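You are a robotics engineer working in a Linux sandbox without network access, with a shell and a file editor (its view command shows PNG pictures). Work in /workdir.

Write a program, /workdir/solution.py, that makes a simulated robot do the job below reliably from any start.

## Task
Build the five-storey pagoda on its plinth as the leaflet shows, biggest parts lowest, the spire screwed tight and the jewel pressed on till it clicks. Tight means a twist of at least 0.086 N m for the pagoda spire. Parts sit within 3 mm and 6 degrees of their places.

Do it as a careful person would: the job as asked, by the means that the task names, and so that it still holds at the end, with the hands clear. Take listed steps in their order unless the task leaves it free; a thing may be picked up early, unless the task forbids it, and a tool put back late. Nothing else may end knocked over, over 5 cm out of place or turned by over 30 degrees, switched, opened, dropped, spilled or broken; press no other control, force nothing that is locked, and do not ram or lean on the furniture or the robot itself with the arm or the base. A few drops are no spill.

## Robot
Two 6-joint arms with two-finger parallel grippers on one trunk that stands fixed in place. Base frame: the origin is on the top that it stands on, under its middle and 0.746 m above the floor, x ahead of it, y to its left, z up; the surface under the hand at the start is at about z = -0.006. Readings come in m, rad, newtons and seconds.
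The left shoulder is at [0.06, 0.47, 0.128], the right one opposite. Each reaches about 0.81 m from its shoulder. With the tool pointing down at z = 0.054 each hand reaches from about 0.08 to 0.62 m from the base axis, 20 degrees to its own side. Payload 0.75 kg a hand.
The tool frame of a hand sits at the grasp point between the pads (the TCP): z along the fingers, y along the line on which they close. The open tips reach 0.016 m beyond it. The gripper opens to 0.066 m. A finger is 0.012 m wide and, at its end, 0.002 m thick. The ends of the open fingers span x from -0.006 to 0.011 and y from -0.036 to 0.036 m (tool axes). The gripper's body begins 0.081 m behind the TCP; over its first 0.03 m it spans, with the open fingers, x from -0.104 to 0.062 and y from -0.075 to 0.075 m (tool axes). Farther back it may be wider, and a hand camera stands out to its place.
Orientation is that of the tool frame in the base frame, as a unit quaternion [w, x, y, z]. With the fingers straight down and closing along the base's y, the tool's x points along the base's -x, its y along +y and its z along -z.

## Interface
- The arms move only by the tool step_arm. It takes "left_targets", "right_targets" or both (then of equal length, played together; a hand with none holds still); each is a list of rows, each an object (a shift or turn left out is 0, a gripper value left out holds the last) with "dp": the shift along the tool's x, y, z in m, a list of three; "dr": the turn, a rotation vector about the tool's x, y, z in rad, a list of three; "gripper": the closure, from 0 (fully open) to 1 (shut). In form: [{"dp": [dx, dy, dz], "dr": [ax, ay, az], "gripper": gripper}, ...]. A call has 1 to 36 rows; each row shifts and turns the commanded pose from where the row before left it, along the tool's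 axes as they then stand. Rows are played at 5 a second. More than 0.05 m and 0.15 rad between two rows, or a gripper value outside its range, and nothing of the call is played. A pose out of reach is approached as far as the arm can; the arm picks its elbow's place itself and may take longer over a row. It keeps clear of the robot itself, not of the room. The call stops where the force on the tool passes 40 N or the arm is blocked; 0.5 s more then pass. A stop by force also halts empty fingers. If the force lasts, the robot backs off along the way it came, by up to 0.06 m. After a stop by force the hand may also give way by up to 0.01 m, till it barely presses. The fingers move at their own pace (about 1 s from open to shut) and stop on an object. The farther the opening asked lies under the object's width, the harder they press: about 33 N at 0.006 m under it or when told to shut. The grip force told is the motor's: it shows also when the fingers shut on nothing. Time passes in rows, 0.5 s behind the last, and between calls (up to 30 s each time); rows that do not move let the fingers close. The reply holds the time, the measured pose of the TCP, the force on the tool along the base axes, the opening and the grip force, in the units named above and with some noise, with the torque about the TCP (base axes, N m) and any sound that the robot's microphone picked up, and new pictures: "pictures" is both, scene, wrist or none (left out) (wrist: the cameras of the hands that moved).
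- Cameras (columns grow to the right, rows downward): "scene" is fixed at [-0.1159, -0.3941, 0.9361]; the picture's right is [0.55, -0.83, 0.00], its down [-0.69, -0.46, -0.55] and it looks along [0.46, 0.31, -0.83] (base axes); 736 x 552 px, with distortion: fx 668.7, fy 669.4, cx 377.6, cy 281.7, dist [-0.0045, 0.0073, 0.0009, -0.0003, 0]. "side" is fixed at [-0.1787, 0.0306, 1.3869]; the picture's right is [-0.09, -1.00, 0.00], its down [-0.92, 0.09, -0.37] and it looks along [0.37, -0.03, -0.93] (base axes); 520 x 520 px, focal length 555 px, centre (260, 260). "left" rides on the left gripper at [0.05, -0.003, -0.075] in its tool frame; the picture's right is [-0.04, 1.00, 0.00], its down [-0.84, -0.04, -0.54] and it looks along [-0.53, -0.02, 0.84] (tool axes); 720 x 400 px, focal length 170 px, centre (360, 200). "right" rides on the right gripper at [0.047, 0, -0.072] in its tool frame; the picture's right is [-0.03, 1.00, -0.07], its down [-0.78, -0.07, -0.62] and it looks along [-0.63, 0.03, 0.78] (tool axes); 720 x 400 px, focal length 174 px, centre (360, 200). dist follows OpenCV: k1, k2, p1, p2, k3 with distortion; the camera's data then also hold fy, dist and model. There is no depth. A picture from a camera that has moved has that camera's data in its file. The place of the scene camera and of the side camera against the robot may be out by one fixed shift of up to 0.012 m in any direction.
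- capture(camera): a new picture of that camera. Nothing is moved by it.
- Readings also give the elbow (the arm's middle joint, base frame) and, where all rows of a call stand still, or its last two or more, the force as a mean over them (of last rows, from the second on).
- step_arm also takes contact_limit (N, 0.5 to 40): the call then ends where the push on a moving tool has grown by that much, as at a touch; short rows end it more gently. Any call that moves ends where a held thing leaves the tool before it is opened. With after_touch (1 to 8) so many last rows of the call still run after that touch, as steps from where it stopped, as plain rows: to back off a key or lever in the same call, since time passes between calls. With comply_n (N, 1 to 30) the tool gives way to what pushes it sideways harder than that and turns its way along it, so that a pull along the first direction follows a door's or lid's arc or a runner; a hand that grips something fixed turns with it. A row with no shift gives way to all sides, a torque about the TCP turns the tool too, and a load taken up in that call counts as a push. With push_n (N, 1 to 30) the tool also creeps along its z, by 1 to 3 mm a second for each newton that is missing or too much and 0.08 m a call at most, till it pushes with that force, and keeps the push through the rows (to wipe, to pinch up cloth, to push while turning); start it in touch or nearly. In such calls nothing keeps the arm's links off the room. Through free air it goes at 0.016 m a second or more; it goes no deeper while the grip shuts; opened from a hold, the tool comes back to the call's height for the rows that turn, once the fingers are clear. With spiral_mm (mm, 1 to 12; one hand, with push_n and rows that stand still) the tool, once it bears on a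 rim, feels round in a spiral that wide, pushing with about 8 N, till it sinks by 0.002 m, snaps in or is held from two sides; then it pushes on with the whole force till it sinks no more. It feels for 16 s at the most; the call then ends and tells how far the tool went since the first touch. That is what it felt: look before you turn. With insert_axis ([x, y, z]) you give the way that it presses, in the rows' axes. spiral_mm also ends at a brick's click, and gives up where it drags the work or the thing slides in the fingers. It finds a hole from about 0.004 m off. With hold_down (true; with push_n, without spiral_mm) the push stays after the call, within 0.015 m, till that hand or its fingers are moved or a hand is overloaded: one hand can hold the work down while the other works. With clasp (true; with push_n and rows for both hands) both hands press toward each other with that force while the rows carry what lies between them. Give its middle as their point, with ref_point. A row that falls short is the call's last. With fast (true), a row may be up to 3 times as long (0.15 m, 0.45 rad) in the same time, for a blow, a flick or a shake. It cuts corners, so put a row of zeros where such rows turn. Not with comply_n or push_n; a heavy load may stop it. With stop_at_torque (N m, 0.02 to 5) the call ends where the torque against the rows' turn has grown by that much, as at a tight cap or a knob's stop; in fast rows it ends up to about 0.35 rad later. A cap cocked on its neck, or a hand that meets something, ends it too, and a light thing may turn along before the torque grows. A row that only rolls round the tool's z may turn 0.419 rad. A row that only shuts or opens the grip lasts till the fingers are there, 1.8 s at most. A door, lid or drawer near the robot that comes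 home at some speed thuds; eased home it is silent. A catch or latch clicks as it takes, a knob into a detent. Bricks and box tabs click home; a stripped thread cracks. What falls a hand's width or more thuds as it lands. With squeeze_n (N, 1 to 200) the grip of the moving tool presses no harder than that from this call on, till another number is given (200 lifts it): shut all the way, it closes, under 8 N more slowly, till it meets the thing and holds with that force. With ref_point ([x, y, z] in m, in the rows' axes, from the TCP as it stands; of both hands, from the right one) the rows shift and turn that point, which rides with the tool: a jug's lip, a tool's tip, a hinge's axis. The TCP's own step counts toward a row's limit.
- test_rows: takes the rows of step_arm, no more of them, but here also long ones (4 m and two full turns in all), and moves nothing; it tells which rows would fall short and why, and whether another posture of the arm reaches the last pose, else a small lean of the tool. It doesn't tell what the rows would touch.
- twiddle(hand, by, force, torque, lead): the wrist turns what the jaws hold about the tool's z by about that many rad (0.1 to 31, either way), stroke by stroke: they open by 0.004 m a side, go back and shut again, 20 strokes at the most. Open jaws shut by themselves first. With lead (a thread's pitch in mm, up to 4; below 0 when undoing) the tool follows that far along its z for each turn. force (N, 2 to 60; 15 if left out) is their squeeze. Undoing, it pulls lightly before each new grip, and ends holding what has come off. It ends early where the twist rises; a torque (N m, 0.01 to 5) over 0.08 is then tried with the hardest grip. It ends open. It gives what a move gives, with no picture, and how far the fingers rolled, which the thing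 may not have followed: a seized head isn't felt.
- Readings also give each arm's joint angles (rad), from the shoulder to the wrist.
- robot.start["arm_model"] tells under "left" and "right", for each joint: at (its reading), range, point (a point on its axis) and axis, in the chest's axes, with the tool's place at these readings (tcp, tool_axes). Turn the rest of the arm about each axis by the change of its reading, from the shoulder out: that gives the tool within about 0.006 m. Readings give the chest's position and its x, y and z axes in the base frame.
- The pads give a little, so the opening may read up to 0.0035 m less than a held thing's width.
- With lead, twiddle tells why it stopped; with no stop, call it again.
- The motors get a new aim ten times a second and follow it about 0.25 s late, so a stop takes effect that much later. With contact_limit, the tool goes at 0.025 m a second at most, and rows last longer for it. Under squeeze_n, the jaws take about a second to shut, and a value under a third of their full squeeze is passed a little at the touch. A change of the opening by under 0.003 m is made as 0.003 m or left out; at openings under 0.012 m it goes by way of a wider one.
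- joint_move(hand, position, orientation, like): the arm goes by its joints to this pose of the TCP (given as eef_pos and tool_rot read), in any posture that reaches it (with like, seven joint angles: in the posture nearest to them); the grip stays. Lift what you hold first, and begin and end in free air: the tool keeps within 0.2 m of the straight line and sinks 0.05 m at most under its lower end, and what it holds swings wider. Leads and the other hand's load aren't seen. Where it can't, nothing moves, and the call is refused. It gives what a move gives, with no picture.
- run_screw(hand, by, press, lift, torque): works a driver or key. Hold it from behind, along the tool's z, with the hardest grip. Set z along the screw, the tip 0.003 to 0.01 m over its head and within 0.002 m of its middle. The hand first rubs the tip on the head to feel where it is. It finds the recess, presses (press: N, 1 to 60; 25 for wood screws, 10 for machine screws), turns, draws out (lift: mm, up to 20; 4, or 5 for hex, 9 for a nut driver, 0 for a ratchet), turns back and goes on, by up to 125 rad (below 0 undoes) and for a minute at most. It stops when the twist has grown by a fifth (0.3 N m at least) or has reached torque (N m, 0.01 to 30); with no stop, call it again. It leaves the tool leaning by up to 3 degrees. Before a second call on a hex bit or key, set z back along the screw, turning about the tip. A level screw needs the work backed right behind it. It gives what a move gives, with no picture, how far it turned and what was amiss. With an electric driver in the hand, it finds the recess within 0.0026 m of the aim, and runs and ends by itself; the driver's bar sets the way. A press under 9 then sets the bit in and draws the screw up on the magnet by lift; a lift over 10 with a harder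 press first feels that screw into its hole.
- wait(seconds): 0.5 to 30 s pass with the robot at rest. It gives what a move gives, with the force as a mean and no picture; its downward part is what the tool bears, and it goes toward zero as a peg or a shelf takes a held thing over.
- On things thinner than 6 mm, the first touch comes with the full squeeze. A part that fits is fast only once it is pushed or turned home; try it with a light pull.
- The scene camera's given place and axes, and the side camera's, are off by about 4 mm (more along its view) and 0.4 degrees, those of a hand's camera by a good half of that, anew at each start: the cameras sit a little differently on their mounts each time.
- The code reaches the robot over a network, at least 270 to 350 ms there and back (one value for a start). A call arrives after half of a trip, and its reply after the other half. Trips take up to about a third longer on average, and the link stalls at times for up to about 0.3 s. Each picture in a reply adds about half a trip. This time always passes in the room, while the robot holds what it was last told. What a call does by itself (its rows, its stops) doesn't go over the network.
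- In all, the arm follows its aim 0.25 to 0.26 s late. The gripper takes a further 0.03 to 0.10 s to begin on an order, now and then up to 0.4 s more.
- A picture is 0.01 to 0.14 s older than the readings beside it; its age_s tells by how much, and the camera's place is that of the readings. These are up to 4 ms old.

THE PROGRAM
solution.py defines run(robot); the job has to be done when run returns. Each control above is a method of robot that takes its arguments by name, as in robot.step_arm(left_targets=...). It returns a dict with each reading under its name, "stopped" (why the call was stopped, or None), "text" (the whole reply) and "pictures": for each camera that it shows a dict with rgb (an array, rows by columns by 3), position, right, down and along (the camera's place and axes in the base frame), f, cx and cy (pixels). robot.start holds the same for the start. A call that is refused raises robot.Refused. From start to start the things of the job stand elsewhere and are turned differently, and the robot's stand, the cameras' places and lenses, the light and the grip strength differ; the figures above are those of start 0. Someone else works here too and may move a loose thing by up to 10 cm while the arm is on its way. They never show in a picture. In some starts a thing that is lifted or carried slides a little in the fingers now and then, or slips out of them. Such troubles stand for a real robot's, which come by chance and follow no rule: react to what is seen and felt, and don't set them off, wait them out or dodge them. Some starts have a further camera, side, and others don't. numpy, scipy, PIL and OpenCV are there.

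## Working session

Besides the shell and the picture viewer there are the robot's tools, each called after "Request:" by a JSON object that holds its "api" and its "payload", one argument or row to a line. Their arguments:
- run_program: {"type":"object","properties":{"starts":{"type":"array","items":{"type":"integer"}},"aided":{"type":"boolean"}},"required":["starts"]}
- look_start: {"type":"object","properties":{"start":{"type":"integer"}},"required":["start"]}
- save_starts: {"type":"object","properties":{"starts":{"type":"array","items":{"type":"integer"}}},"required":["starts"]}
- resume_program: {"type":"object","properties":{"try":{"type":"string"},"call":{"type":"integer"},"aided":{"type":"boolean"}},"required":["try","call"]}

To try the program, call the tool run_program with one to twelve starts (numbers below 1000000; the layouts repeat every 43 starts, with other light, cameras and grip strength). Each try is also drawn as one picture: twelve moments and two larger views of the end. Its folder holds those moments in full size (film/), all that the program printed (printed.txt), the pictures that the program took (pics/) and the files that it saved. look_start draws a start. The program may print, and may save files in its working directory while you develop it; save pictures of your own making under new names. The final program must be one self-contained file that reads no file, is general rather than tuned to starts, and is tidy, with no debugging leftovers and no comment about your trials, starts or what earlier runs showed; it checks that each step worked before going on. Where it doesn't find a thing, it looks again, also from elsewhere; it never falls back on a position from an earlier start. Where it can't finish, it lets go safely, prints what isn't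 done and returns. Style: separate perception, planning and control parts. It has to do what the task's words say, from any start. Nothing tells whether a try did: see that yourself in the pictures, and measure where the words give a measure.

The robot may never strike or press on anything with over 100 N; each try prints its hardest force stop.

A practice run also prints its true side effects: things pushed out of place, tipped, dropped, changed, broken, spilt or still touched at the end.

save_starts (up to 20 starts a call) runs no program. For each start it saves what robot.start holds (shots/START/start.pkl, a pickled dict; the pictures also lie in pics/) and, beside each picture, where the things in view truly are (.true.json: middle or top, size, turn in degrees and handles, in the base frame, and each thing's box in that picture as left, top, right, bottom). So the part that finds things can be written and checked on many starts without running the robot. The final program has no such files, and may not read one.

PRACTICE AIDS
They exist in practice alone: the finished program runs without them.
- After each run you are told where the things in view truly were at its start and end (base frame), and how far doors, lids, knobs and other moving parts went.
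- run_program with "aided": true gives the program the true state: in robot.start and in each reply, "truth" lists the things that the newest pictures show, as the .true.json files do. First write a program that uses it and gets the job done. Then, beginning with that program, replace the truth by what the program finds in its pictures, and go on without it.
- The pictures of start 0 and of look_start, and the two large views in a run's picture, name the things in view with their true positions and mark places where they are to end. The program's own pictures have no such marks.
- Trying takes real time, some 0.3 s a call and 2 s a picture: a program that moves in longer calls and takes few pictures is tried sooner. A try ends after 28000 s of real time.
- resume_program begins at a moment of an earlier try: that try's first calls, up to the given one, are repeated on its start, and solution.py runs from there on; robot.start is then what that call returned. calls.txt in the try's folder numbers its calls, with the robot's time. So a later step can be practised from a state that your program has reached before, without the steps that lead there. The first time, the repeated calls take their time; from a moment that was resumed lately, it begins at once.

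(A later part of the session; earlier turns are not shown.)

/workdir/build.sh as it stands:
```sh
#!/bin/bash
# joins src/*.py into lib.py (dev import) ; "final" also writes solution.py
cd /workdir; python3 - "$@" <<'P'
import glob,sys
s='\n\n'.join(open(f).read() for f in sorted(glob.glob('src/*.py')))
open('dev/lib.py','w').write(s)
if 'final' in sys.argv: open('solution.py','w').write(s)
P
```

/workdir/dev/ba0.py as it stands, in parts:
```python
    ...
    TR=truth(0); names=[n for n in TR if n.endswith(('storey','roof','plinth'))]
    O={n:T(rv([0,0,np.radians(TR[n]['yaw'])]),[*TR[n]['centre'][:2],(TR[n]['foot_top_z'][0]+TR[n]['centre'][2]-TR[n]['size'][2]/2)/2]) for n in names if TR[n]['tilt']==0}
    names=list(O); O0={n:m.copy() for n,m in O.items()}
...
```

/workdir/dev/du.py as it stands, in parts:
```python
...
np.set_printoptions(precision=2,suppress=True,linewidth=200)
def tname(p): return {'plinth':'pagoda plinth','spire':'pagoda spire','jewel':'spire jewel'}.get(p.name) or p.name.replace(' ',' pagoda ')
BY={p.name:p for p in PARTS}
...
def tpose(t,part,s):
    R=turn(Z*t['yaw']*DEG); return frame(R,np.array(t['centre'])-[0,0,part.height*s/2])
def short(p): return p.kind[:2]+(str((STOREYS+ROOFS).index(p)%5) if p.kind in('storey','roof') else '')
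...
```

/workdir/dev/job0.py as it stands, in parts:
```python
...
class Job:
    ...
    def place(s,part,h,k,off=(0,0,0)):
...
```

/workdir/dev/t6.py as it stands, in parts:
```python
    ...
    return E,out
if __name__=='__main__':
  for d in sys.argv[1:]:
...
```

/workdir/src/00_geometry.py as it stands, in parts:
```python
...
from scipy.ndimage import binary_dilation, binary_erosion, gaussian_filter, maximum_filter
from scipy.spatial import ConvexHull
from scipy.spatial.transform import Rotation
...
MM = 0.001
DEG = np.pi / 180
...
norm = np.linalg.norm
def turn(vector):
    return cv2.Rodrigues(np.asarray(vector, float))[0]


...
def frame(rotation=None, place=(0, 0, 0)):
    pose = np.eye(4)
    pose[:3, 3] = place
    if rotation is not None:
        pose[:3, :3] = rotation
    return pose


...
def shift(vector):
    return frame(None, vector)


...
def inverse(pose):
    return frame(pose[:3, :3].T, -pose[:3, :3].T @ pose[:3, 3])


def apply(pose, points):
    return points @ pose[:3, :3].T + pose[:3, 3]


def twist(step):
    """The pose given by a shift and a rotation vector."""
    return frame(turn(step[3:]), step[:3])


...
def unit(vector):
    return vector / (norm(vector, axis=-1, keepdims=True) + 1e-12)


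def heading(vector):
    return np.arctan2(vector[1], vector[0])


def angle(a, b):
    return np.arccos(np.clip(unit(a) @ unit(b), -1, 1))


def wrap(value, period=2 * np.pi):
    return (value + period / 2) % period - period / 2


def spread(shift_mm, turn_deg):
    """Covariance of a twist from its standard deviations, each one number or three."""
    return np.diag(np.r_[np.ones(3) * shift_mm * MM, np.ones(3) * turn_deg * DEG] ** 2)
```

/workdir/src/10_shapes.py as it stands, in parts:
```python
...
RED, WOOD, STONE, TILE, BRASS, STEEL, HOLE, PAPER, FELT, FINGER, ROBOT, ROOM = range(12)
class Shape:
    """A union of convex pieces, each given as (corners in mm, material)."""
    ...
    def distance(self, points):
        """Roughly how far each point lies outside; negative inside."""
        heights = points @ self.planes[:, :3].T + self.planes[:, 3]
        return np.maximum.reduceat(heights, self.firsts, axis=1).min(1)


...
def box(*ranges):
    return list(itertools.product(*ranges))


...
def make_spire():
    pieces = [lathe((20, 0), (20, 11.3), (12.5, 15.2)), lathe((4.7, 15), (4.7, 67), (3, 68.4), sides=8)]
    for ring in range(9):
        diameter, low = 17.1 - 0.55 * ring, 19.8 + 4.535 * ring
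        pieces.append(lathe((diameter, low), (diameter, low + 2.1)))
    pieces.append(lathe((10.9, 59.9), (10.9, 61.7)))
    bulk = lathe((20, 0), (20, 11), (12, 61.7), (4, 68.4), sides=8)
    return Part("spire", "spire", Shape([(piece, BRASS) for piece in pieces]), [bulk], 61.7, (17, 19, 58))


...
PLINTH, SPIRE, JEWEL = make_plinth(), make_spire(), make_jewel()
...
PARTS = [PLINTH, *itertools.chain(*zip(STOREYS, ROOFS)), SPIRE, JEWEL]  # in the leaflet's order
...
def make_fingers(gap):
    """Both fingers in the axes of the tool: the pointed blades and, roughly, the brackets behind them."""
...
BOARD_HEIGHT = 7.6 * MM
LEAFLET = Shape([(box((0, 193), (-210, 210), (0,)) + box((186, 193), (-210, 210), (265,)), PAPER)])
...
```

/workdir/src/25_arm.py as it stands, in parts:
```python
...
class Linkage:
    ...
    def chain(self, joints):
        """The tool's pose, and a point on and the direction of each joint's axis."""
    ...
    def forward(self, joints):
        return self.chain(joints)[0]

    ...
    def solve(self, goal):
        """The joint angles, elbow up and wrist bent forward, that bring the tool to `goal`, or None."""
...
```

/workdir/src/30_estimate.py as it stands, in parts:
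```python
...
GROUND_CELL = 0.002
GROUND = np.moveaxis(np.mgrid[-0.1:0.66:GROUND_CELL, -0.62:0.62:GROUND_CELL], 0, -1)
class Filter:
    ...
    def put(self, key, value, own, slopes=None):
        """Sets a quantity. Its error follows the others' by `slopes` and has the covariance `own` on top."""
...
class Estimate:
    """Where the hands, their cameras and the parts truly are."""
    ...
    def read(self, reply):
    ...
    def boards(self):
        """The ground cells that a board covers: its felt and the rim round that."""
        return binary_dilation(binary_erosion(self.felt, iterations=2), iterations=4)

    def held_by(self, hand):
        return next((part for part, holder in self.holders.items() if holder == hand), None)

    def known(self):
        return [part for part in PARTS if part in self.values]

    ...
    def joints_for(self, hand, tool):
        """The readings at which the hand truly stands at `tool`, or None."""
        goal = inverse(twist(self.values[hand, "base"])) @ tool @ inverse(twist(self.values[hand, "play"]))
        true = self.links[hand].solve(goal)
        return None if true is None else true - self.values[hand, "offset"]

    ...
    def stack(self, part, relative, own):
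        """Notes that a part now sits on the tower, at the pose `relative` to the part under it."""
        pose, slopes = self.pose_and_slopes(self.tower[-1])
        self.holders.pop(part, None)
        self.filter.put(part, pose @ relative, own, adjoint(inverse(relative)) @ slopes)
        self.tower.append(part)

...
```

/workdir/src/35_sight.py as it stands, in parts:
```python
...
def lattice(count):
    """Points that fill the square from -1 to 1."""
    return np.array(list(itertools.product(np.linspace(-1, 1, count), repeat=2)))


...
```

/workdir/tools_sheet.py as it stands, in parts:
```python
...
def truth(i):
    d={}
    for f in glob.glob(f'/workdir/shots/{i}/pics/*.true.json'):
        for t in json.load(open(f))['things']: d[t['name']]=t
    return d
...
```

```bash
cd /workdir && cat > src/40_plan.py <<'EOF'
# ======================================================================================================
# Planning: clearances and routes
# ======================================================================================================

FULL_GAP = 0.066
JOINT_LEVERS = np.array([0.5, 0.5, 0.45, 0.3, 0.3, 0.25])  # turn a joint's angle into a length of way
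TWIST_LEVERS = np.array([1, 1, 1, 0.15, 0.15, 0.15])
GAZE = unit(np.array([-0.12, 0, 1]))  # from a hand camera to the middle of what the fingers leave open
PALM = Shape([(box((-45, 64), (-79, 79), (-150, -78)), ROBOT), (box((-125, -45), (-45, 45), (-160, -76)), ROBOT)])
LEAFLET_ZONE = Shape([(box((410, 800), (-380, 380), (0,)) + box((600, 800), (-380, 380), (265,)), PAPER)])


def pointing(yaw, tilt=0.0):
    """The tool's axes with the fingers down, then tilted toward the heading `yaw`, the camera going under."""
    return turn(Z * yaw) @ turn(Y * (np.pi - tilt))


def other_hand(hand):
    return HANDS[hand == "left"]


@functools.lru_cache(maxsize=64)
def skin(shape):
    """Points all over a shape."""
    spacing = np.clip(shape.radius / 10, 0.004, 0.02)
    points = [np.linspace(a, b, int(norm(b - a) / spacing) + 2) for a, b, _ in shape.edges]
    lines = [np.arange(low, high, 1.5 * spacing) for low, high in zip(shape.points.min(0), shape.points.max(0))]
    grid = np.array(box(*lines))
    return np.vstack([*points, grid[np.abs(shape.distance(grid) + spacing / 2) < spacing / 2]])


class Surroundings:
    """What one arm has to keep clear of, as a cloud of points. `but` names parts and hands to leave out."""

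    def __init__(self, estimate, hand, but=()):
        self.estimate, self.hand, self.link = estimate, hand, estimate.links[hand]
        self.low = np.maximum(self.link.limits[:, 0] + 0.1, [-2.4, -1.3, 0.5, -2.4, 0.25, -9])
        self.high = np.minimum(self.link.limits[:, 1] - 0.1, [2.4, 9, 2.9, 2.4, 9, 9])
        things = list({"leaflet": (LEAFLET_ZONE, np.eye(4)), **estimate.fixtures}.values())
        things += [(part.bulk, estimate.pose(part) @ estimate.sized) for part in estimate.known()
                   if part not in but and estimate.holders.get(part) != hand]
        clouds, other = [apply(pose, skin(shape)) for shape, pose in things], other_hand(hand)
        if other not in but:
            elbow, _, wrist, _ = estimate.links[other].chain(estimate.joints[other])[1][2:]
            clouds += [apply(estimate.tool(other), skin(shape)) for shape in (PALM, make_fingers(FULL_GAP))]
            clouds.append(np.linspace(elbow, wrist, 20))
        self.cloud = np.vstack(clouds)
        self.tree = cKDTree(self.cloud)

    def outward(self, place):
        return heading(place - self.link.shoulder)

    def reach(self, tool):
        """Joint angles for a pose of the tool, well inside the arm's range, or None."""
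        joints = self.estimate.joints_for(self.hand, tool)
        return joints if joints is not None and ((joints > self.low) & (joints < self.high)).all() else None

    def clearance(self, joints, gap, load=None):
        """The least distance to anything of the arm, its fingers and the part that they hold."""
        estimate = self.estimate
        tool, pivots, _ = self.link.chain(joints + estimate.values[self.hand, "offset"])
        tool = twist(estimate.values[self.hand, "base"]) @ tool
        bodies = [(PALM, tool), (make_fingers(round(gap, 3)), tool)]
        if load:
            bodies.append((load.bulk, tool @ estimate.values[load] @ estimate.sized))
        least = min(0.04, apply(tool, PALM.points)[:, 2].min() - estimate.table - BOARD_HEIGHT)
        for shape, pose in bodies:
            near = self.cloud[self.tree.query_ball_point(apply(pose, shape.middle), shape.radius + 0.03)]
            if len(near):
                least = min(least, shape.distance(apply(np.linalg.inv(pose), near)).min())
        arm = np.vstack([np.linspace(pivots[2], pivots[4], 15), np.linspace(pivots[4], apply(tool, -0.14 * Z), 4)])
        return min(least, self.tree.query(arm, distance_upper_bound=0.08)[0].min() - 0.04)

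    def effort(self, tools, gap):
        """How awkward and how cramped the worst of some poses of the tool is; infinite if one can't be taken."""
        postures = [self.reach(tool) for tool in tools]
        if any(joints is None for joints in postures):
            return np.inf
        room, postures = min(self.clearance(joints, gap) for joints in postures), np.array(postures)
        margins = np.minimum(postures - self.low, self.high - postures)
        strain = np.exp(-margins / 0.15).sum(1) + np.abs(postures) @ [0, 0, 0, 0.15, 0, 0.1]
        return strain.max() + 4 * MM / room if room > 2 * MM else np.inf

    def route(self, goal):
        """Joint angles to pass on the way to `goal`: the shortest clear way of a few, else the clearest."""
        estimate = self.estimate
        start, gap, load = estimate.joints[self.hand], estimate.gaps[self.hand], estimate.held_by(self.hand)
        ends = self.clearance(start, gap, load), self.clearance(goal, gap, load)
        paths = [np.array([start, *out, *back[::-1], goal])
                 for out, back in itertools.product(self.escapes(start), self.escapes(goal))]
        best = -np.inf, None
        for path in sorted(paths, key=lambda path: norm(np.diff(path, axis=0) * JOINT_LEVERS, axis=1).sum()):
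            marks = np.r_[0, np.cumsum(norm(np.diff(path, axis=0) * JOINT_LEVERS, axis=1) + 1e-9)]
            spare = np.inf
            for gone in np.arange(0.01, marks[-1], 0.02):
                wanted = min(0.025, ends[0] + 0.1 * gone - 0.003, ends[1] + 0.1 * (marks[-1] - gone) - 0.003)
                joints = np.array([np.interp(gone, marks, column) for column in path.T])
                lowest = self.link.forward(joints)[2, 3] - estimate.table - 0.04
                over_table = lowest + max(0, 0.06 - 0.5 * min(gone, marks[-1] - gone)) - (0.04 if load else 0)
                spare = min(spare, self.clearance(joints, gap, load) - wanted, over_table)
                if spare < best[0]:
                    break
            best = max(best, (spare, path[1:]), key=lambda entry: entry[0])
            if spare > 0:
                break
        return best[1] if best[0] > -0.015 else None

    def escapes(self, joints):
        """Ways out of a posture: none, straight up, and up and then toward or away from the shoulder."""
        tool, ways = self.estimate.tool(self.hand, joints), [[]]
        inward = unit((self.link.shoulder - tool[:3, 3]) * [1, 1, 0])
        for up, back in itertools.product((0.02, 0.06, 0.12, 0.2, 0.3), (0, 0.06, 0.15, -0.1)):
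            way = [self.reach(shift(Z * min(up, 0.04)) @ tool), self.reach(shift(Z * up + inward * back) @ tool)]
            if way[1] is not None:
                ways.append([stop for stop in way if stop is not None])
        return ways

    def viewpoint(self, target, distance, yaw, tilt, lowest):
        """Joint angles from which the camera sees a target, as near to the given yaw and tilt as can be."""
        estimate = self.estimate
        eye, load = estimate.values[self.hand, "mount"][:3, 3], estimate.held_by(self.hand)
        changes = sorted(box(range(-180, 180, 15), range(-40, 70, 10)), key=lambda c: abs(c[0]) + 2 * abs(c[1]))
        for more_yaw, more_tilt in np.array(changes) * DEG:
            tool = frame(pointing(yaw + more_yaw, tilt + more_tilt), target) @ shift(-eye - distance * GAZE)
            joints = self.reach(tool) if tool[2, 3] > estimate.table + lowest else None
            if joints is not None and self.clearance(joints, FULL_GAP, load) > 0.02:
                return joints
        return None
EOF
cat > src/45_grips.py <<'EOF'
# ======================================================================================================
# Planning: grips, places, screwing strokes and the press
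# ======================================================================================================

TIP_CORNERS = np.array([[-0.001, 0, 0.0165], [0.009, 0, 0.0165]])
PAD_MIDDLE = shift([0.003, 0, 0.008])
PRESS_TILT = -70 * DEG  # lays the backs of the shut fingers level
PRESS_POINT = frame(pointing(0, PRESS_TILT).T, [-0.0055, 0, 0.004])
STAND_OFF = shift(-0.05 * Z)

Pick = namedtuple("Pick", "cost hand grip interim")
Strokes = namedtuple("Strokes", "hand tilt first middle last")


def stance(estimate, part):
    """A part's pose with nothing arbitrary in it: a round part has its y axis level, and stands or lies flat."""
    pose = estimate.pose(part)
    if not part.round:
        return pose
    slope = angle(pose[:3, 2], Z)
    if part is JEWEL and abs(slope - np.pi / 2) < 25 * DEG:
        slope = np.pi / 2
    rotation = turn(Z * heading(pose[:3, 2])) @ turn(Y * slope) if slope > 30 * DEG else None
    return frame(rotation, estimate.middle(part)) @ shift(-part.shape.middle * estimate.scale)


def yaws_of(part, pose=np.eye(4)):
    """The ways round in which the fingers can take a part in some pose."""
    lying = pose[2, 2] < 0.8
    return np.arange(0, 360, 180 if lying and part.round else 15 if part.round else 90) * DEG


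def opening(estimate, part):
    return min(FULL_GAP, part.hold_width * estimate.scale + (0.012 if part.round else 0.016))


def peg_height(estimate):
    """How far the peg, stud or pin that takes the next part stands out over its seat."""
    tops = [apply(estimate.pose(part), Z * part.height * estimate.scale)[2] for part in estimate.tower]
    return max(tops) - estimate.seat()[2, 3]


def screwing_pose(estimate, yaw, tilt):
    return frame(pointing(yaw, tilt), apply(estimate.pose(SPIRE), Z * 0.028 * estimate.scale)) @ inverse(PAD_MIDDLE)


def pressing_pose(estimate, yaw):
    return frame(turn(Z * yaw), apply(estimate.pose(JEWEL), Z * JEWEL.height * estimate.scale)) @ inverse(PRESS_POINT)


class Planner:
    """Chooses how to handle one part. With `whim` the choices vary, so that a retry differs from the last try."""

    def __init__(self, estimate, part, whim=0):
        self.estimate, self.part, self.whim = estimate, part, min(whim, 2) * 0.4
        self.random = np.random.default_rng(whim)
        self.around = {hand: Surroundings(estimate, hand, (part, *HANDS)) for hand in HANDS}
        self.boards, self.gap, self.seat_costs = estimate.boards, opening(estimate, part), {}

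    def effort(self, hand, tools, gap):
        return self.around[hand].effort(tools, gap) + self.whim * self.random.random()

    def ground(self, points):
        cells = np.clip(((points[..., :2] - GROUND[0, 0]) / GROUND_CELL).round(), 0, np.array(self.boards.shape) - 1)
        return self.estimate.table + BOARD_HEIGHT * self.boards[tuple(cells.astype(int).T)]

    def square_grip(self, yaw, tilt):
        """The pads take a storey's peg or a roof's balcony, as low down as they can."""
        roof = self.part.kind == "roof"
        grip = frame(pointing(yaw, tilt)) @ shift([-0.003, 0, -0.013 if roof else -0.006])
        lowest = self.part.hold_low * self.estimate.scale + (0.5 * MM if roof else 3 * MM)
        return abs(tilt) * (2 if tilt > 0 else 3), shift(Z * (lowest - apply(grip, TIP_CORNERS)[:, 2].min())) @ grip

    def round_grip(self, pose, rotation, gap):
        """The pads take a round part across its middle, reaching as far past it as the ground lets them."""
        middle = (self.part.hold_low + self.part.hold_high) / 2 * self.estimate.scale
        grip = frame(rotation, Z * middle) @ shift(-TIP_CORNERS.mean(0))
        sides = np.outer([-1, 1], [gap / 2 - 0.002, gap / 2 + 0.004]).ravel()
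        tips = apply(pose @ grip, (TIP_CORNERS[:, None] + sides[:, None] * Y).reshape(-1, 3))
        floor = np.maximum(self.ground(tips) - 2 * MM, apply(pose @ self.estimate.sized, self.part.shape.points)[:, 2].min())
        bite = min(5.5 * MM, (tips[:, 2] - floor - 0.5 * MM).min() / max(0.2, -(pose @ grip)[2, 2]))
        return (4 * MM / bite if bite > 2 * MM else np.inf), grip @ shift(Z * bite)

    def grips(self, pose):
        """The ways to hold the part in some pose, as (cost, tilt in degrees, the tool in the part's axes)."""
        tilts = (30, 45, 60, 75, 90) if self.part.round else (0, 15, 30, 45, 60, 75)
        for tilt, yaw in itertools.product(sorted({*tilts, *-np.array(tilts)}), yaws_of(self.part, pose)):
            if self.part.round:
                cost, grip = self.round_grip(pose, pointing(yaw, tilt * DEG), self.gap)
                yield cost + abs(abs(tilt) - 45) / 45, tilt, grip
            elif abs(tilt) <= 45 or self.part.kind == "storey":
                cost, grip = self.square_grip(yaw, tilt * DEG)
                yield cost, tilt, grip

    def seat(self, hand, grip):
        """The easiest way round to put the part on the tower with some grip: (cost, yaw)."""
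        above, choices = shift(Z * (peg_height(self.estimate) + 0.02)), []
        for yaw in yaws_of(self.part):
            tool = self.estimate.seat(yaw) @ grip
            choices.append((self.effort(hand, [tool, above @ tool, tool @ STAND_OFF], self.gap + 0.01), yaw))
        return min(choices)

    def direct_pick(self, pose):
        """The best grip that takes the part from some pose straight to the tower."""
        best = Pick(np.inf, None, None, None)
        for (cost, tilt, grip), hand in itertools.product(sorted(self.grips(pose), key=lambda entry: entry[0]), HANDS):
            if cost < best.cost:
                cost += self.effort(hand, [pose @ grip, pose @ grip @ STAND_OFF, shift(0.05 * Z) @ pose @ grip], self.gap)
            if cost < best.cost:
                if (hand, tilt) not in self.seat_costs:
                    self.seat_costs[hand, tilt] = self.seat(hand, grip)[0]
                best = min(best, Pick(cost + self.seat_costs[hand, tilt], hand, grip, None), key=lambda pick: pick.cost)
        return best

    def pick(self):
        """How to take the part: straight to the tower or, failing that, to an interim place. None if it can't be."""
        pose = stance(self.estimate, self.part)
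        direct = self.direct_pick(pose)
        if direct.hand:
            return direct
        grips = [(cost, grip) for cost, _, grip in self.grips(pose)]
        picks = [Pick(cost + self.effort(hand, [pose @ grip, pose @ grip @ STAND_OFF], self.gap), hand, grip, None)
                 for (cost, grip), hand in itertools.product(grips, HANDS) if cost < np.inf]
        for pick in sorted((pick for pick in picks if pick.cost < np.inf), key=lambda pick: pick.cost)[:3]:
            for interim in itertools.islice(self.resting_places(pick.hand, pick.grip, pose), 12):
                if self.direct_pick(interim).hand:
                    return pick._replace(interim=interim)
        return None

    def resting_places(self, hand, grip, pose):
        """Poses on free, level ground in which a hand can lay the part down the way that it lies in `pose`."""
        part, cloud = self.part, self.around[hand].cloud
        spots = np.array(box(np.arange(0.12, 0.45, 0.02), np.arange(-0.4, 0.41, 0.02)))
        room = cKDTree(cloud[:, :2]).query(spots)[0] - part.shape.radius
        order = np.argsort(0.2 * norm(spots - pose[:2, 3], axis=1) + 0.1 * np.abs(spots[:, 1]) - np.minimum(room, 0.06))
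        tried = np.zeros((0, 2))
        for spot in spots[order][room[order] > 0.01]:
            ground = self.ground(spot + lattice(7) * (0.8 * part.shape.radius + 0.02))
            if np.ptp(ground) > 0 or (norm(tried - spot, axis=1) < 0.07).any():
                continue
            tried, choices = np.vstack([tried, spot]), []
            for yaw in np.arange(0, 360, 30) * DEG:
                laid = frame(turn(Z * yaw) @ pose[:3, :3], [*spot, 0]) @ shift(-part.shape.middle)
                laid = shift(Z * (ground[0] - apply(laid @ self.estimate.sized, part.shape.points)[:, 2].min())) @ laid
                choices.append((self.effort(hand, [laid @ grip, shift(0.05 * Z) @ laid @ grip], self.gap), laid))
            yield from (laid for cost, laid in sorted(choices, key=lambda entry: entry[0])[:3] if cost < np.inf)

    def strokes(self):
        """The hand, the tilt and the headings of the tool that give the longest clockwise strokes on the spire."""
        choices = []
        for hand, tilt in itertools.product(HANDS, np.array([20, 30, 40, 50]) * DEG):
            middle = self.around[hand].outward(self.estimate.middle(SPIRE))

            def easy(yaw):
                return self.around[hand].effort([screwing_pose(self.estimate, yaw, tilt)], 0.05) < 1.5

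            ends = [[middle, *itertools.takewhile(easy, middle + side * np.arange(0, 66, 5) * DEG)][-1]
                    for side in (1, -1)]
            if ends[0] - ends[1] > 45 * DEG:
                effort = self.effort(hand, [screwing_pose(self.estimate, yaw, tilt) for yaw in ends], 0.05)
                choices.append((ends[1] - ends[0] + abs(tilt - 30 * DEG) + 0.5 * effort,
                                Strokes(hand, tilt, ends[0], middle, ends[1])))
        return min(choices)[1] if choices else None

    def press(self):
        """The hand and the heading of the tool for pressing on the jewel: (cost, hand, yaw)."""
        tools = {yaw: pressing_pose(self.estimate, yaw) for yaw in np.arange(0, 360, 10) * DEG}
        return min((self.effort(hand, [tool, shift(0.02 * Z) @ tool @ STAND_OFF], 0), hand, yaw)
                   for hand in HANDS for yaw, tool in tools.items())
EOF
python3 - <<'P'
import re
f='/workdir/src/00_geometry.py'; s=open(f).read()
s=s.replace("from scipy.spatial import ConvexHull","from scipy.spatial import ConvexHull, cKDTree"); open(f,'w').write(s)
f='/workdir/src/10_shapes.py'; s=open(f).read()
s=s.replace("[bulk], 61.7, (17, 19, 58))","[bulk], 61.7, (16.3, 22, 34))"); open(f,'w').write(s)
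f='/workdir/src/30_estimate.py'; s=open(f).read()
s=s.replace('''        return binary_dilation(binary_erosion(self.felt, iterations=2), iterations=4)
''','''        cells = binary_erosion(self.felt, iterations=2).astype(np.uint8)
        for patch in cv2.findContours(cells, cv2.RETR_EXTERNAL, cv2.CHAIN_APPROX_SIMPLE)[0]:
            cv2.fillConvexPoly(cells, cv2.convexHull(patch), 1)
        return binary_dilation(cells, iterations=4)
'''); open(f,'w').write(s)
P
./build.sh; cat > dev/feas.py <<'EOF'
from du import *
def world(i,rng=None):
    st=load(i); T=truth(i); E=Estimate(st); s=T['pagoda plinth']['size'][0]/.1205; E.values['scale'][:]=s
    tz=T['pagoda plinth']['foot_top_z'][0]
    for p in PARTS:
        t=T[tname(p)]
        if p.round and t['tilt']>30:
            a=t['yaw']*DEG if rng is None else rng.uniform(0,6.28)
            P=frame(turn(Z*a)@turn(Y*t['tilt']*DEG),t['centre'])@shift(-p.shape.middle*s)
        else: P=tpose(t,p,s)
        E.filter.put(p,P,spread(1,1))
    E.tower=[PLINTH]
    t=T['pagoda leaflet']; a=(t['yaw']+90)*DEG; a=wrap(a,np.pi); E.fixtures['leaflet']=LEAFLET,frame(turn(Z*a),[t['centre'][0]-.096*np.cos(a),t['centre'][1]-.096*np.sin(a),tz])
    for n in ('storey board','roof board'):
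        t=T[n]; q=(GROUND-t['centre'][:2])@turn(Z*t['yaw']*DEG)[:2,:2]; E.felt|=(np.abs(q)<np.array(t['size'][:2])/2-.004).all(-1)
    for h in HANDS: L=E.links[h]; E.joints[h]=L.solve(frame(pointing(0),L.shoulder+[.24,0,.14]))
    return E
if __name__=='__main__':
  for i in map(int,sys.argv[1:]):
    E=world(i,np.random.default_rng(i)); out=[]; t0=time.time()
    for p in PARTS[1:]:
        P=Planner(E,p); k=P.pick()
        if k is None: out.append(short(p)+':NONE')
        else:
            tl=np.arctan2(-k.grip[2,0],-k.grip[2,2])/DEG
            if p.round or k.cost>2 or k.interim is not None: out.append('%s:%s%d/%.1f%s'%(short(p),k.hand[0],round(tl),k.cost,'' if k.interim is None else ' RELAY'))
        E.stack(p,shift(Z*E.tower[-1].seat*E.scale),spread(.1,.1))
        if p is SPIRE:
            k=Planner(E,p).strokes(); out.append('scr:%s%d/%d'%(k.hand[0],round(k.tilt/DEG),round((k.first-k.last)/DEG)) if k else 'scr:NONE')
        if p is JEWEL:
            P=Planner(E,p); c,h,y=P.press(); out.append('pr:%s%d/%.1f'%(h[0],wrap(y-np.pi-P.around[h].outward(E.middle(p)))/DEG,c))
    print(i,*out,'%.0fs'%(time.time()-t0),flush=True)
EOF
cd dev; (python3 feas.py $(seq 0 21) > /tmp/f1 2>&1 & python3 feas.py $(seq 22 42) > /tmp/f2 2>&1; wait); cat /tmp/f1 /tmp/f2
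```

```text
Traceback (most recent call last):
  File "/workdir/dev/feas.py", line 20, in <module>
    E=world(i,np.random.default_rng(i)); out=[]; t0=time.time()
  File "/workdir/dev/feas.py", line 13, in world
    t=T['pagoda leaflet']; a=(t['yaw']+90)*DEG; a=wrap(a,np.pi); E.fixtures['leaflet']=LEAFLET,frame(turn(Z*a),[t['centre'][0]-.096*np.cos(a),t['centre'][1]-.096*np.sin(a),tz])
      ~^^^^^^^^^^^^^^^^^^
KeyError: 'pagoda leaflet'
22 st1:r30/2.2 st2:r45/2.7 ro2:r45/3.2 st3:r45/2.6 st4:r45/2.8 sp:r-60/2.2 scr:l30/130 je:r60/2.3 pr:l42/0.7 1s
23 sp:r-90/3.1 scr:l30/130 je:r-90/3.0 pr:l-47/0.7 1s
24 st3:r30/2.1 st4:r30/2.0 ro4:r30/2.4 sp:r-60/2.2 scr:l30/130 je:r60/2.5 pr:l-41/0.7 1s
25 sp:r75/2.5 scr:r30/130 je:r60/2.2 pr:r44/0.7 1s
26 st4:r30/2.0 ro4:r30/2.4 sp:r-75/2.5 scr:l30/130 je:r60/2.4 pr:l-45/0.7 1s
27 sp:r-60/2.3 scr:l30/130 je:r60/2.4 pr:l-45/0.7 1s
28 sp:r-45/2.1 scr:r30/130 je:r75/2.5 pr:r43/0.7 1s
29 st4:r30/2.0 ro4:r30/2.3 sp:r60/2.1 scr:r40/130 je:NONE pr:r40/0.7 1s
30 st0:r30/2.0 st1:r30/2.1 st3:r45/2.8 st4:r45/2.8 ro4:r45/3.5 sp:r-75/2.7 scr:l30/130 je:r45/2.1 pr:l42/0.7 1s
31 st1:r30/2.0 st3:r30/2.5 st4:r45/2.6 ro4:r45/2.7 sp:r90/3.3 scr:l30/130 je:r60/2.3 pr:l-43/0.7 1s
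32 ro4:r30/2.2 sp:r75/2.2 scr:l30/130 je:r-90/2.8 pr:l-41/0.7 1s
33 ro0:l30/2.1 ro1:l30/2.1 ro2:l30/2.4 ro3:l45/2.7 sp:r-45/2.2 scr:r30/130 je:r-90/3.4 pr:r46/0.7 1s
34 ro4:r30/2.0 sp:r75/2.2 scr:l30/130 je:r60/2.4 pr:l-48/0.7 2s
35 st4:r30/2.1 ro4:l15/2.0 sp:r-45/2.0 scr:l30/130 je:r60/2.6 pr:l-39/0.7 1s
36 sp:r60/1.9 scr:l30/130 je:r75/2.6 pr:l-45/0.7 1s
37 sp:r-60/2.7 scr:l30/130 je:NONE pr:l-47/0.7 1s
38 ro3:r30/2.1 sp:r-45/2.0 scr:l30/130 je:r60/2.5 pr:l-42/0.7 1s
39 sp:r-75/2.5 scr:l30/130 je:NONE pr:l-43/0.7 1s
40 st3:l30/2.2 st4:r30/2.4 ro4:r45/3.5 sp:r-45/2.2 scr:l30/130 je:r-90/2.8 pr:l-44/0.7 1s
41 ro3:l30/2.1 sp:r90/2.9 scr:r30/130 je:r60/2.8 pr:r42/0.7 1s
42 ro4:l30/2.1 sp:r-45/2.0 scr:l30/130 je:r60/2.5 pr:l-45/0.7 1s
```

```bash
cd /workdir/dev && python3 - <<'P'
s=open('feas.py').read()
s=s.replace("t=T['pagoda leaflet'];","t=T.get('pagoda leaflet',dict(yaw=-90,centre=[.66,0,0]));")
open('feas.py','w').write(s)
P
python3 feas.py $(seq 0 21); cat > feas2.py <<'EOF'
from feas import *
for i in map(int,sys.argv[1:]):
    E=world(i); out=[]
    for p in PARTS[1:]:
        if p.round and E.pose(p)[2,2]<.8:
            m=E.middle(p); sl=angle(E.pose(p)[:3,2],Z); r=''
            for a in range(0,360,15):
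                E.values[p]=frame(turn(Z*a*DEG)@turn(Y*sl),m)@shift(-p.shape.middle*E.scale); k=Planner(E,p).pick()
                r+='X' if k is None else 'R' if k.interim is not None else str(min(9,int(k.cost)))
            out.append(r)
        E.stack(p,shift(Z*E.tower[-1].seat*E.scale),spread(.1,.1))
    print(i,*out,flush=True)
EOF
(python3 feas2.py $(seq 0 21) > /tmp/f1 2>&1 & python3 feas2.py $(seq 22 42) > /tmp/f2 2>&1; wait); cat /tmp/f1 /tmp/f2
```

```text
0 ro3:l30/2.1 sp:r-45/2.2 scr:r30/130 je:r-30/2.2 pr:r41/0.7 1s
1 st4:r30/2.0 sp:r-75/2.5 scr:l30/130 je:r60/2.5 pr:l-49/0.7 1s
2 st4:r30/2.1 sp:r75/2.2 scr:l30/130 je:r60/2.2 pr:l-49/0.7 1s
3 sp:r75/2.2 scr:l30/130 je:r60/2.4 pr:l-42/0.7 1s
4 ro0:l30/2.1 ro1:l30/2.1 st3:r30/2.5 ro3:l45/2.8 sp:r75/2.2 scr:r30/130 je:r-90/3.1 pr:r44/0.7 1s
5 ro3:l15/2.0 sp:r-45/2.0 scr:r30/130 je:NONE pr:r46/0.7 1s
6 ro3:l30/2.2 sp:r-90/2.6 scr:r30/130 je:r45/2.1 pr:r44/0.7 1s
7 st4:r30/2.0 sp:r-75/2.4 scr:l30/130 je:r60/2.4 pr:l-43/0.7 1s
8 st4:r30/2.0 ro4:r30/2.1 sp:r-45/2.0 scr:l30/130 je:NONE pr:l-43/0.7 1s
9 ro4:r30/2.0 sp:r-45/2.0 scr:r30/130 je:r60/2.5 pr:r41/0.7 1s
10 sp:r75/2.3 scr:l30/130 je:r60/2.4 pr:l-39/0.7 1s
11 ro4:r30/2.2 sp:r60/1.8 scr:r30/130 je:NONE pr:r40/0.7 1s
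12 ro4:r30/2.1 sp:r-60/2.2 scr:r30/130 je:r45/1.8 pr:r-40/0.7 1s
13 sp:r-60/2.1 scr:r30/130 je:r60/2.3 pr:r46/0.7 1s
14 st1:r30/2.2 st4:r45/2.8 ro4:r45/3.2 sp:r-45/2.1 scr:l30/130 je:r60/2.4 pr:l-42/0.7 1s
15 sp:r-45/2.1 scr:r30/130 je:r60/2.3 pr:r48/0.7 1s
16 sp:r-75/2.4 scr:r30/130 je:r60/4.0 pr:r47/0.7 1s
17 st3:r30/2.0 st4:r45/2.5 ro4:r45/2.7 sp:r-45/2.1 scr:l30/130 je:r60/2.3 pr:l-46/0.7 1s
18 sp:r45/1.5 scr:l30/130 je:r60/2.6 pr:l-44/0.7 1s
19 ro4:r30/2.1 sp:r-60/2.3 scr:l30/130 je:r-60/2.7 pr:l-43/0.7 1s
20 ro4:l30/2.4 sp:r-45/2.1 scr:l40/130 je:r60/2.6 pr:l44/0.7 1s
21 sp:r-45/2.0 scr:l30/130 je:r90/3.7 pr:l-44/0.7 1s
0 222222111112222221111122
1 222222222222222222222222 222222222222222222222222
2 222222222222222222222222 222222222222222222222222
3 222222111122222221111122 222222222222332222232222
4 222221111222222221111222 22222223XXX3333XXX322222
5 222222221222222222112222 32233XX233RXXXXXXXXXXXR3
6 222222112222222222112222
7 222222221112222222111122 222222222222222222222222
8 222222221122222222221122 XX2222222XXXXXX2222222XX
9 222222111122222222111122 222222222222222222222222
10 222222211112222221111222 222222222223222222322222
11 111111111122222211111111 XXXXX22222XXXXXX2222222X
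12 232222211112222211112222
13 222222111122222211111222 222222222222222222222222
14 222222222222222222222222 222222222222222222222222
15 222221111222222222211222 222222222222222222222222
16 222221111122222221111122 22222222233XX33333XX3332
17 222222222222222222222222 222222222222222222222222
18 222222222222222222222222
19 222222222222222222222222 222222222222222222222222
20 111122222222222222222222 222222222222222222222222
21 222222211122222222211122 22222222222233XX32223XX3
22 XXX22222222XXXX3222222XX 222222222222222222222222
23 222222222223322223322222 222222222222333322333222
24 222222222222222222222222 222222222222222222222222
25 222222222222222222222222 222222222222222222222222
26 222222222222222222222222 222222222223XX33333X4X22
27 222222222222222222222222 222222222222222222222222
28 222222222222222222222222 222222222222222222222222
29 222222222222222222222222 XXXXX2XXXXXXXXXXXXXXXXXX
30 222222222222222222222222
31 332222222223333222222233 222222222222222222222222
32 222222222222222222222222 222222222222222222222222
33 222222221222222222112222 222222233XXXX333XXXX4222
34 222222111122222222111122 222222222222222222222222
35 222222211122222222111222 222222222222222222222222
36 221111112222222222222222 222222222222222222222223
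37 222222222222222222222222 X22222222223333XX33333X4
38 33XX43333222222222222333 222222222222222222222222
39 221111111122222222211222 3222222222234XXX33333XX3
40 222222222222222222222222 222222222222222222223222
41 233332222222222222222222 222222222222222222222222
42 222222221122222222211122 222222222222222222222222
```

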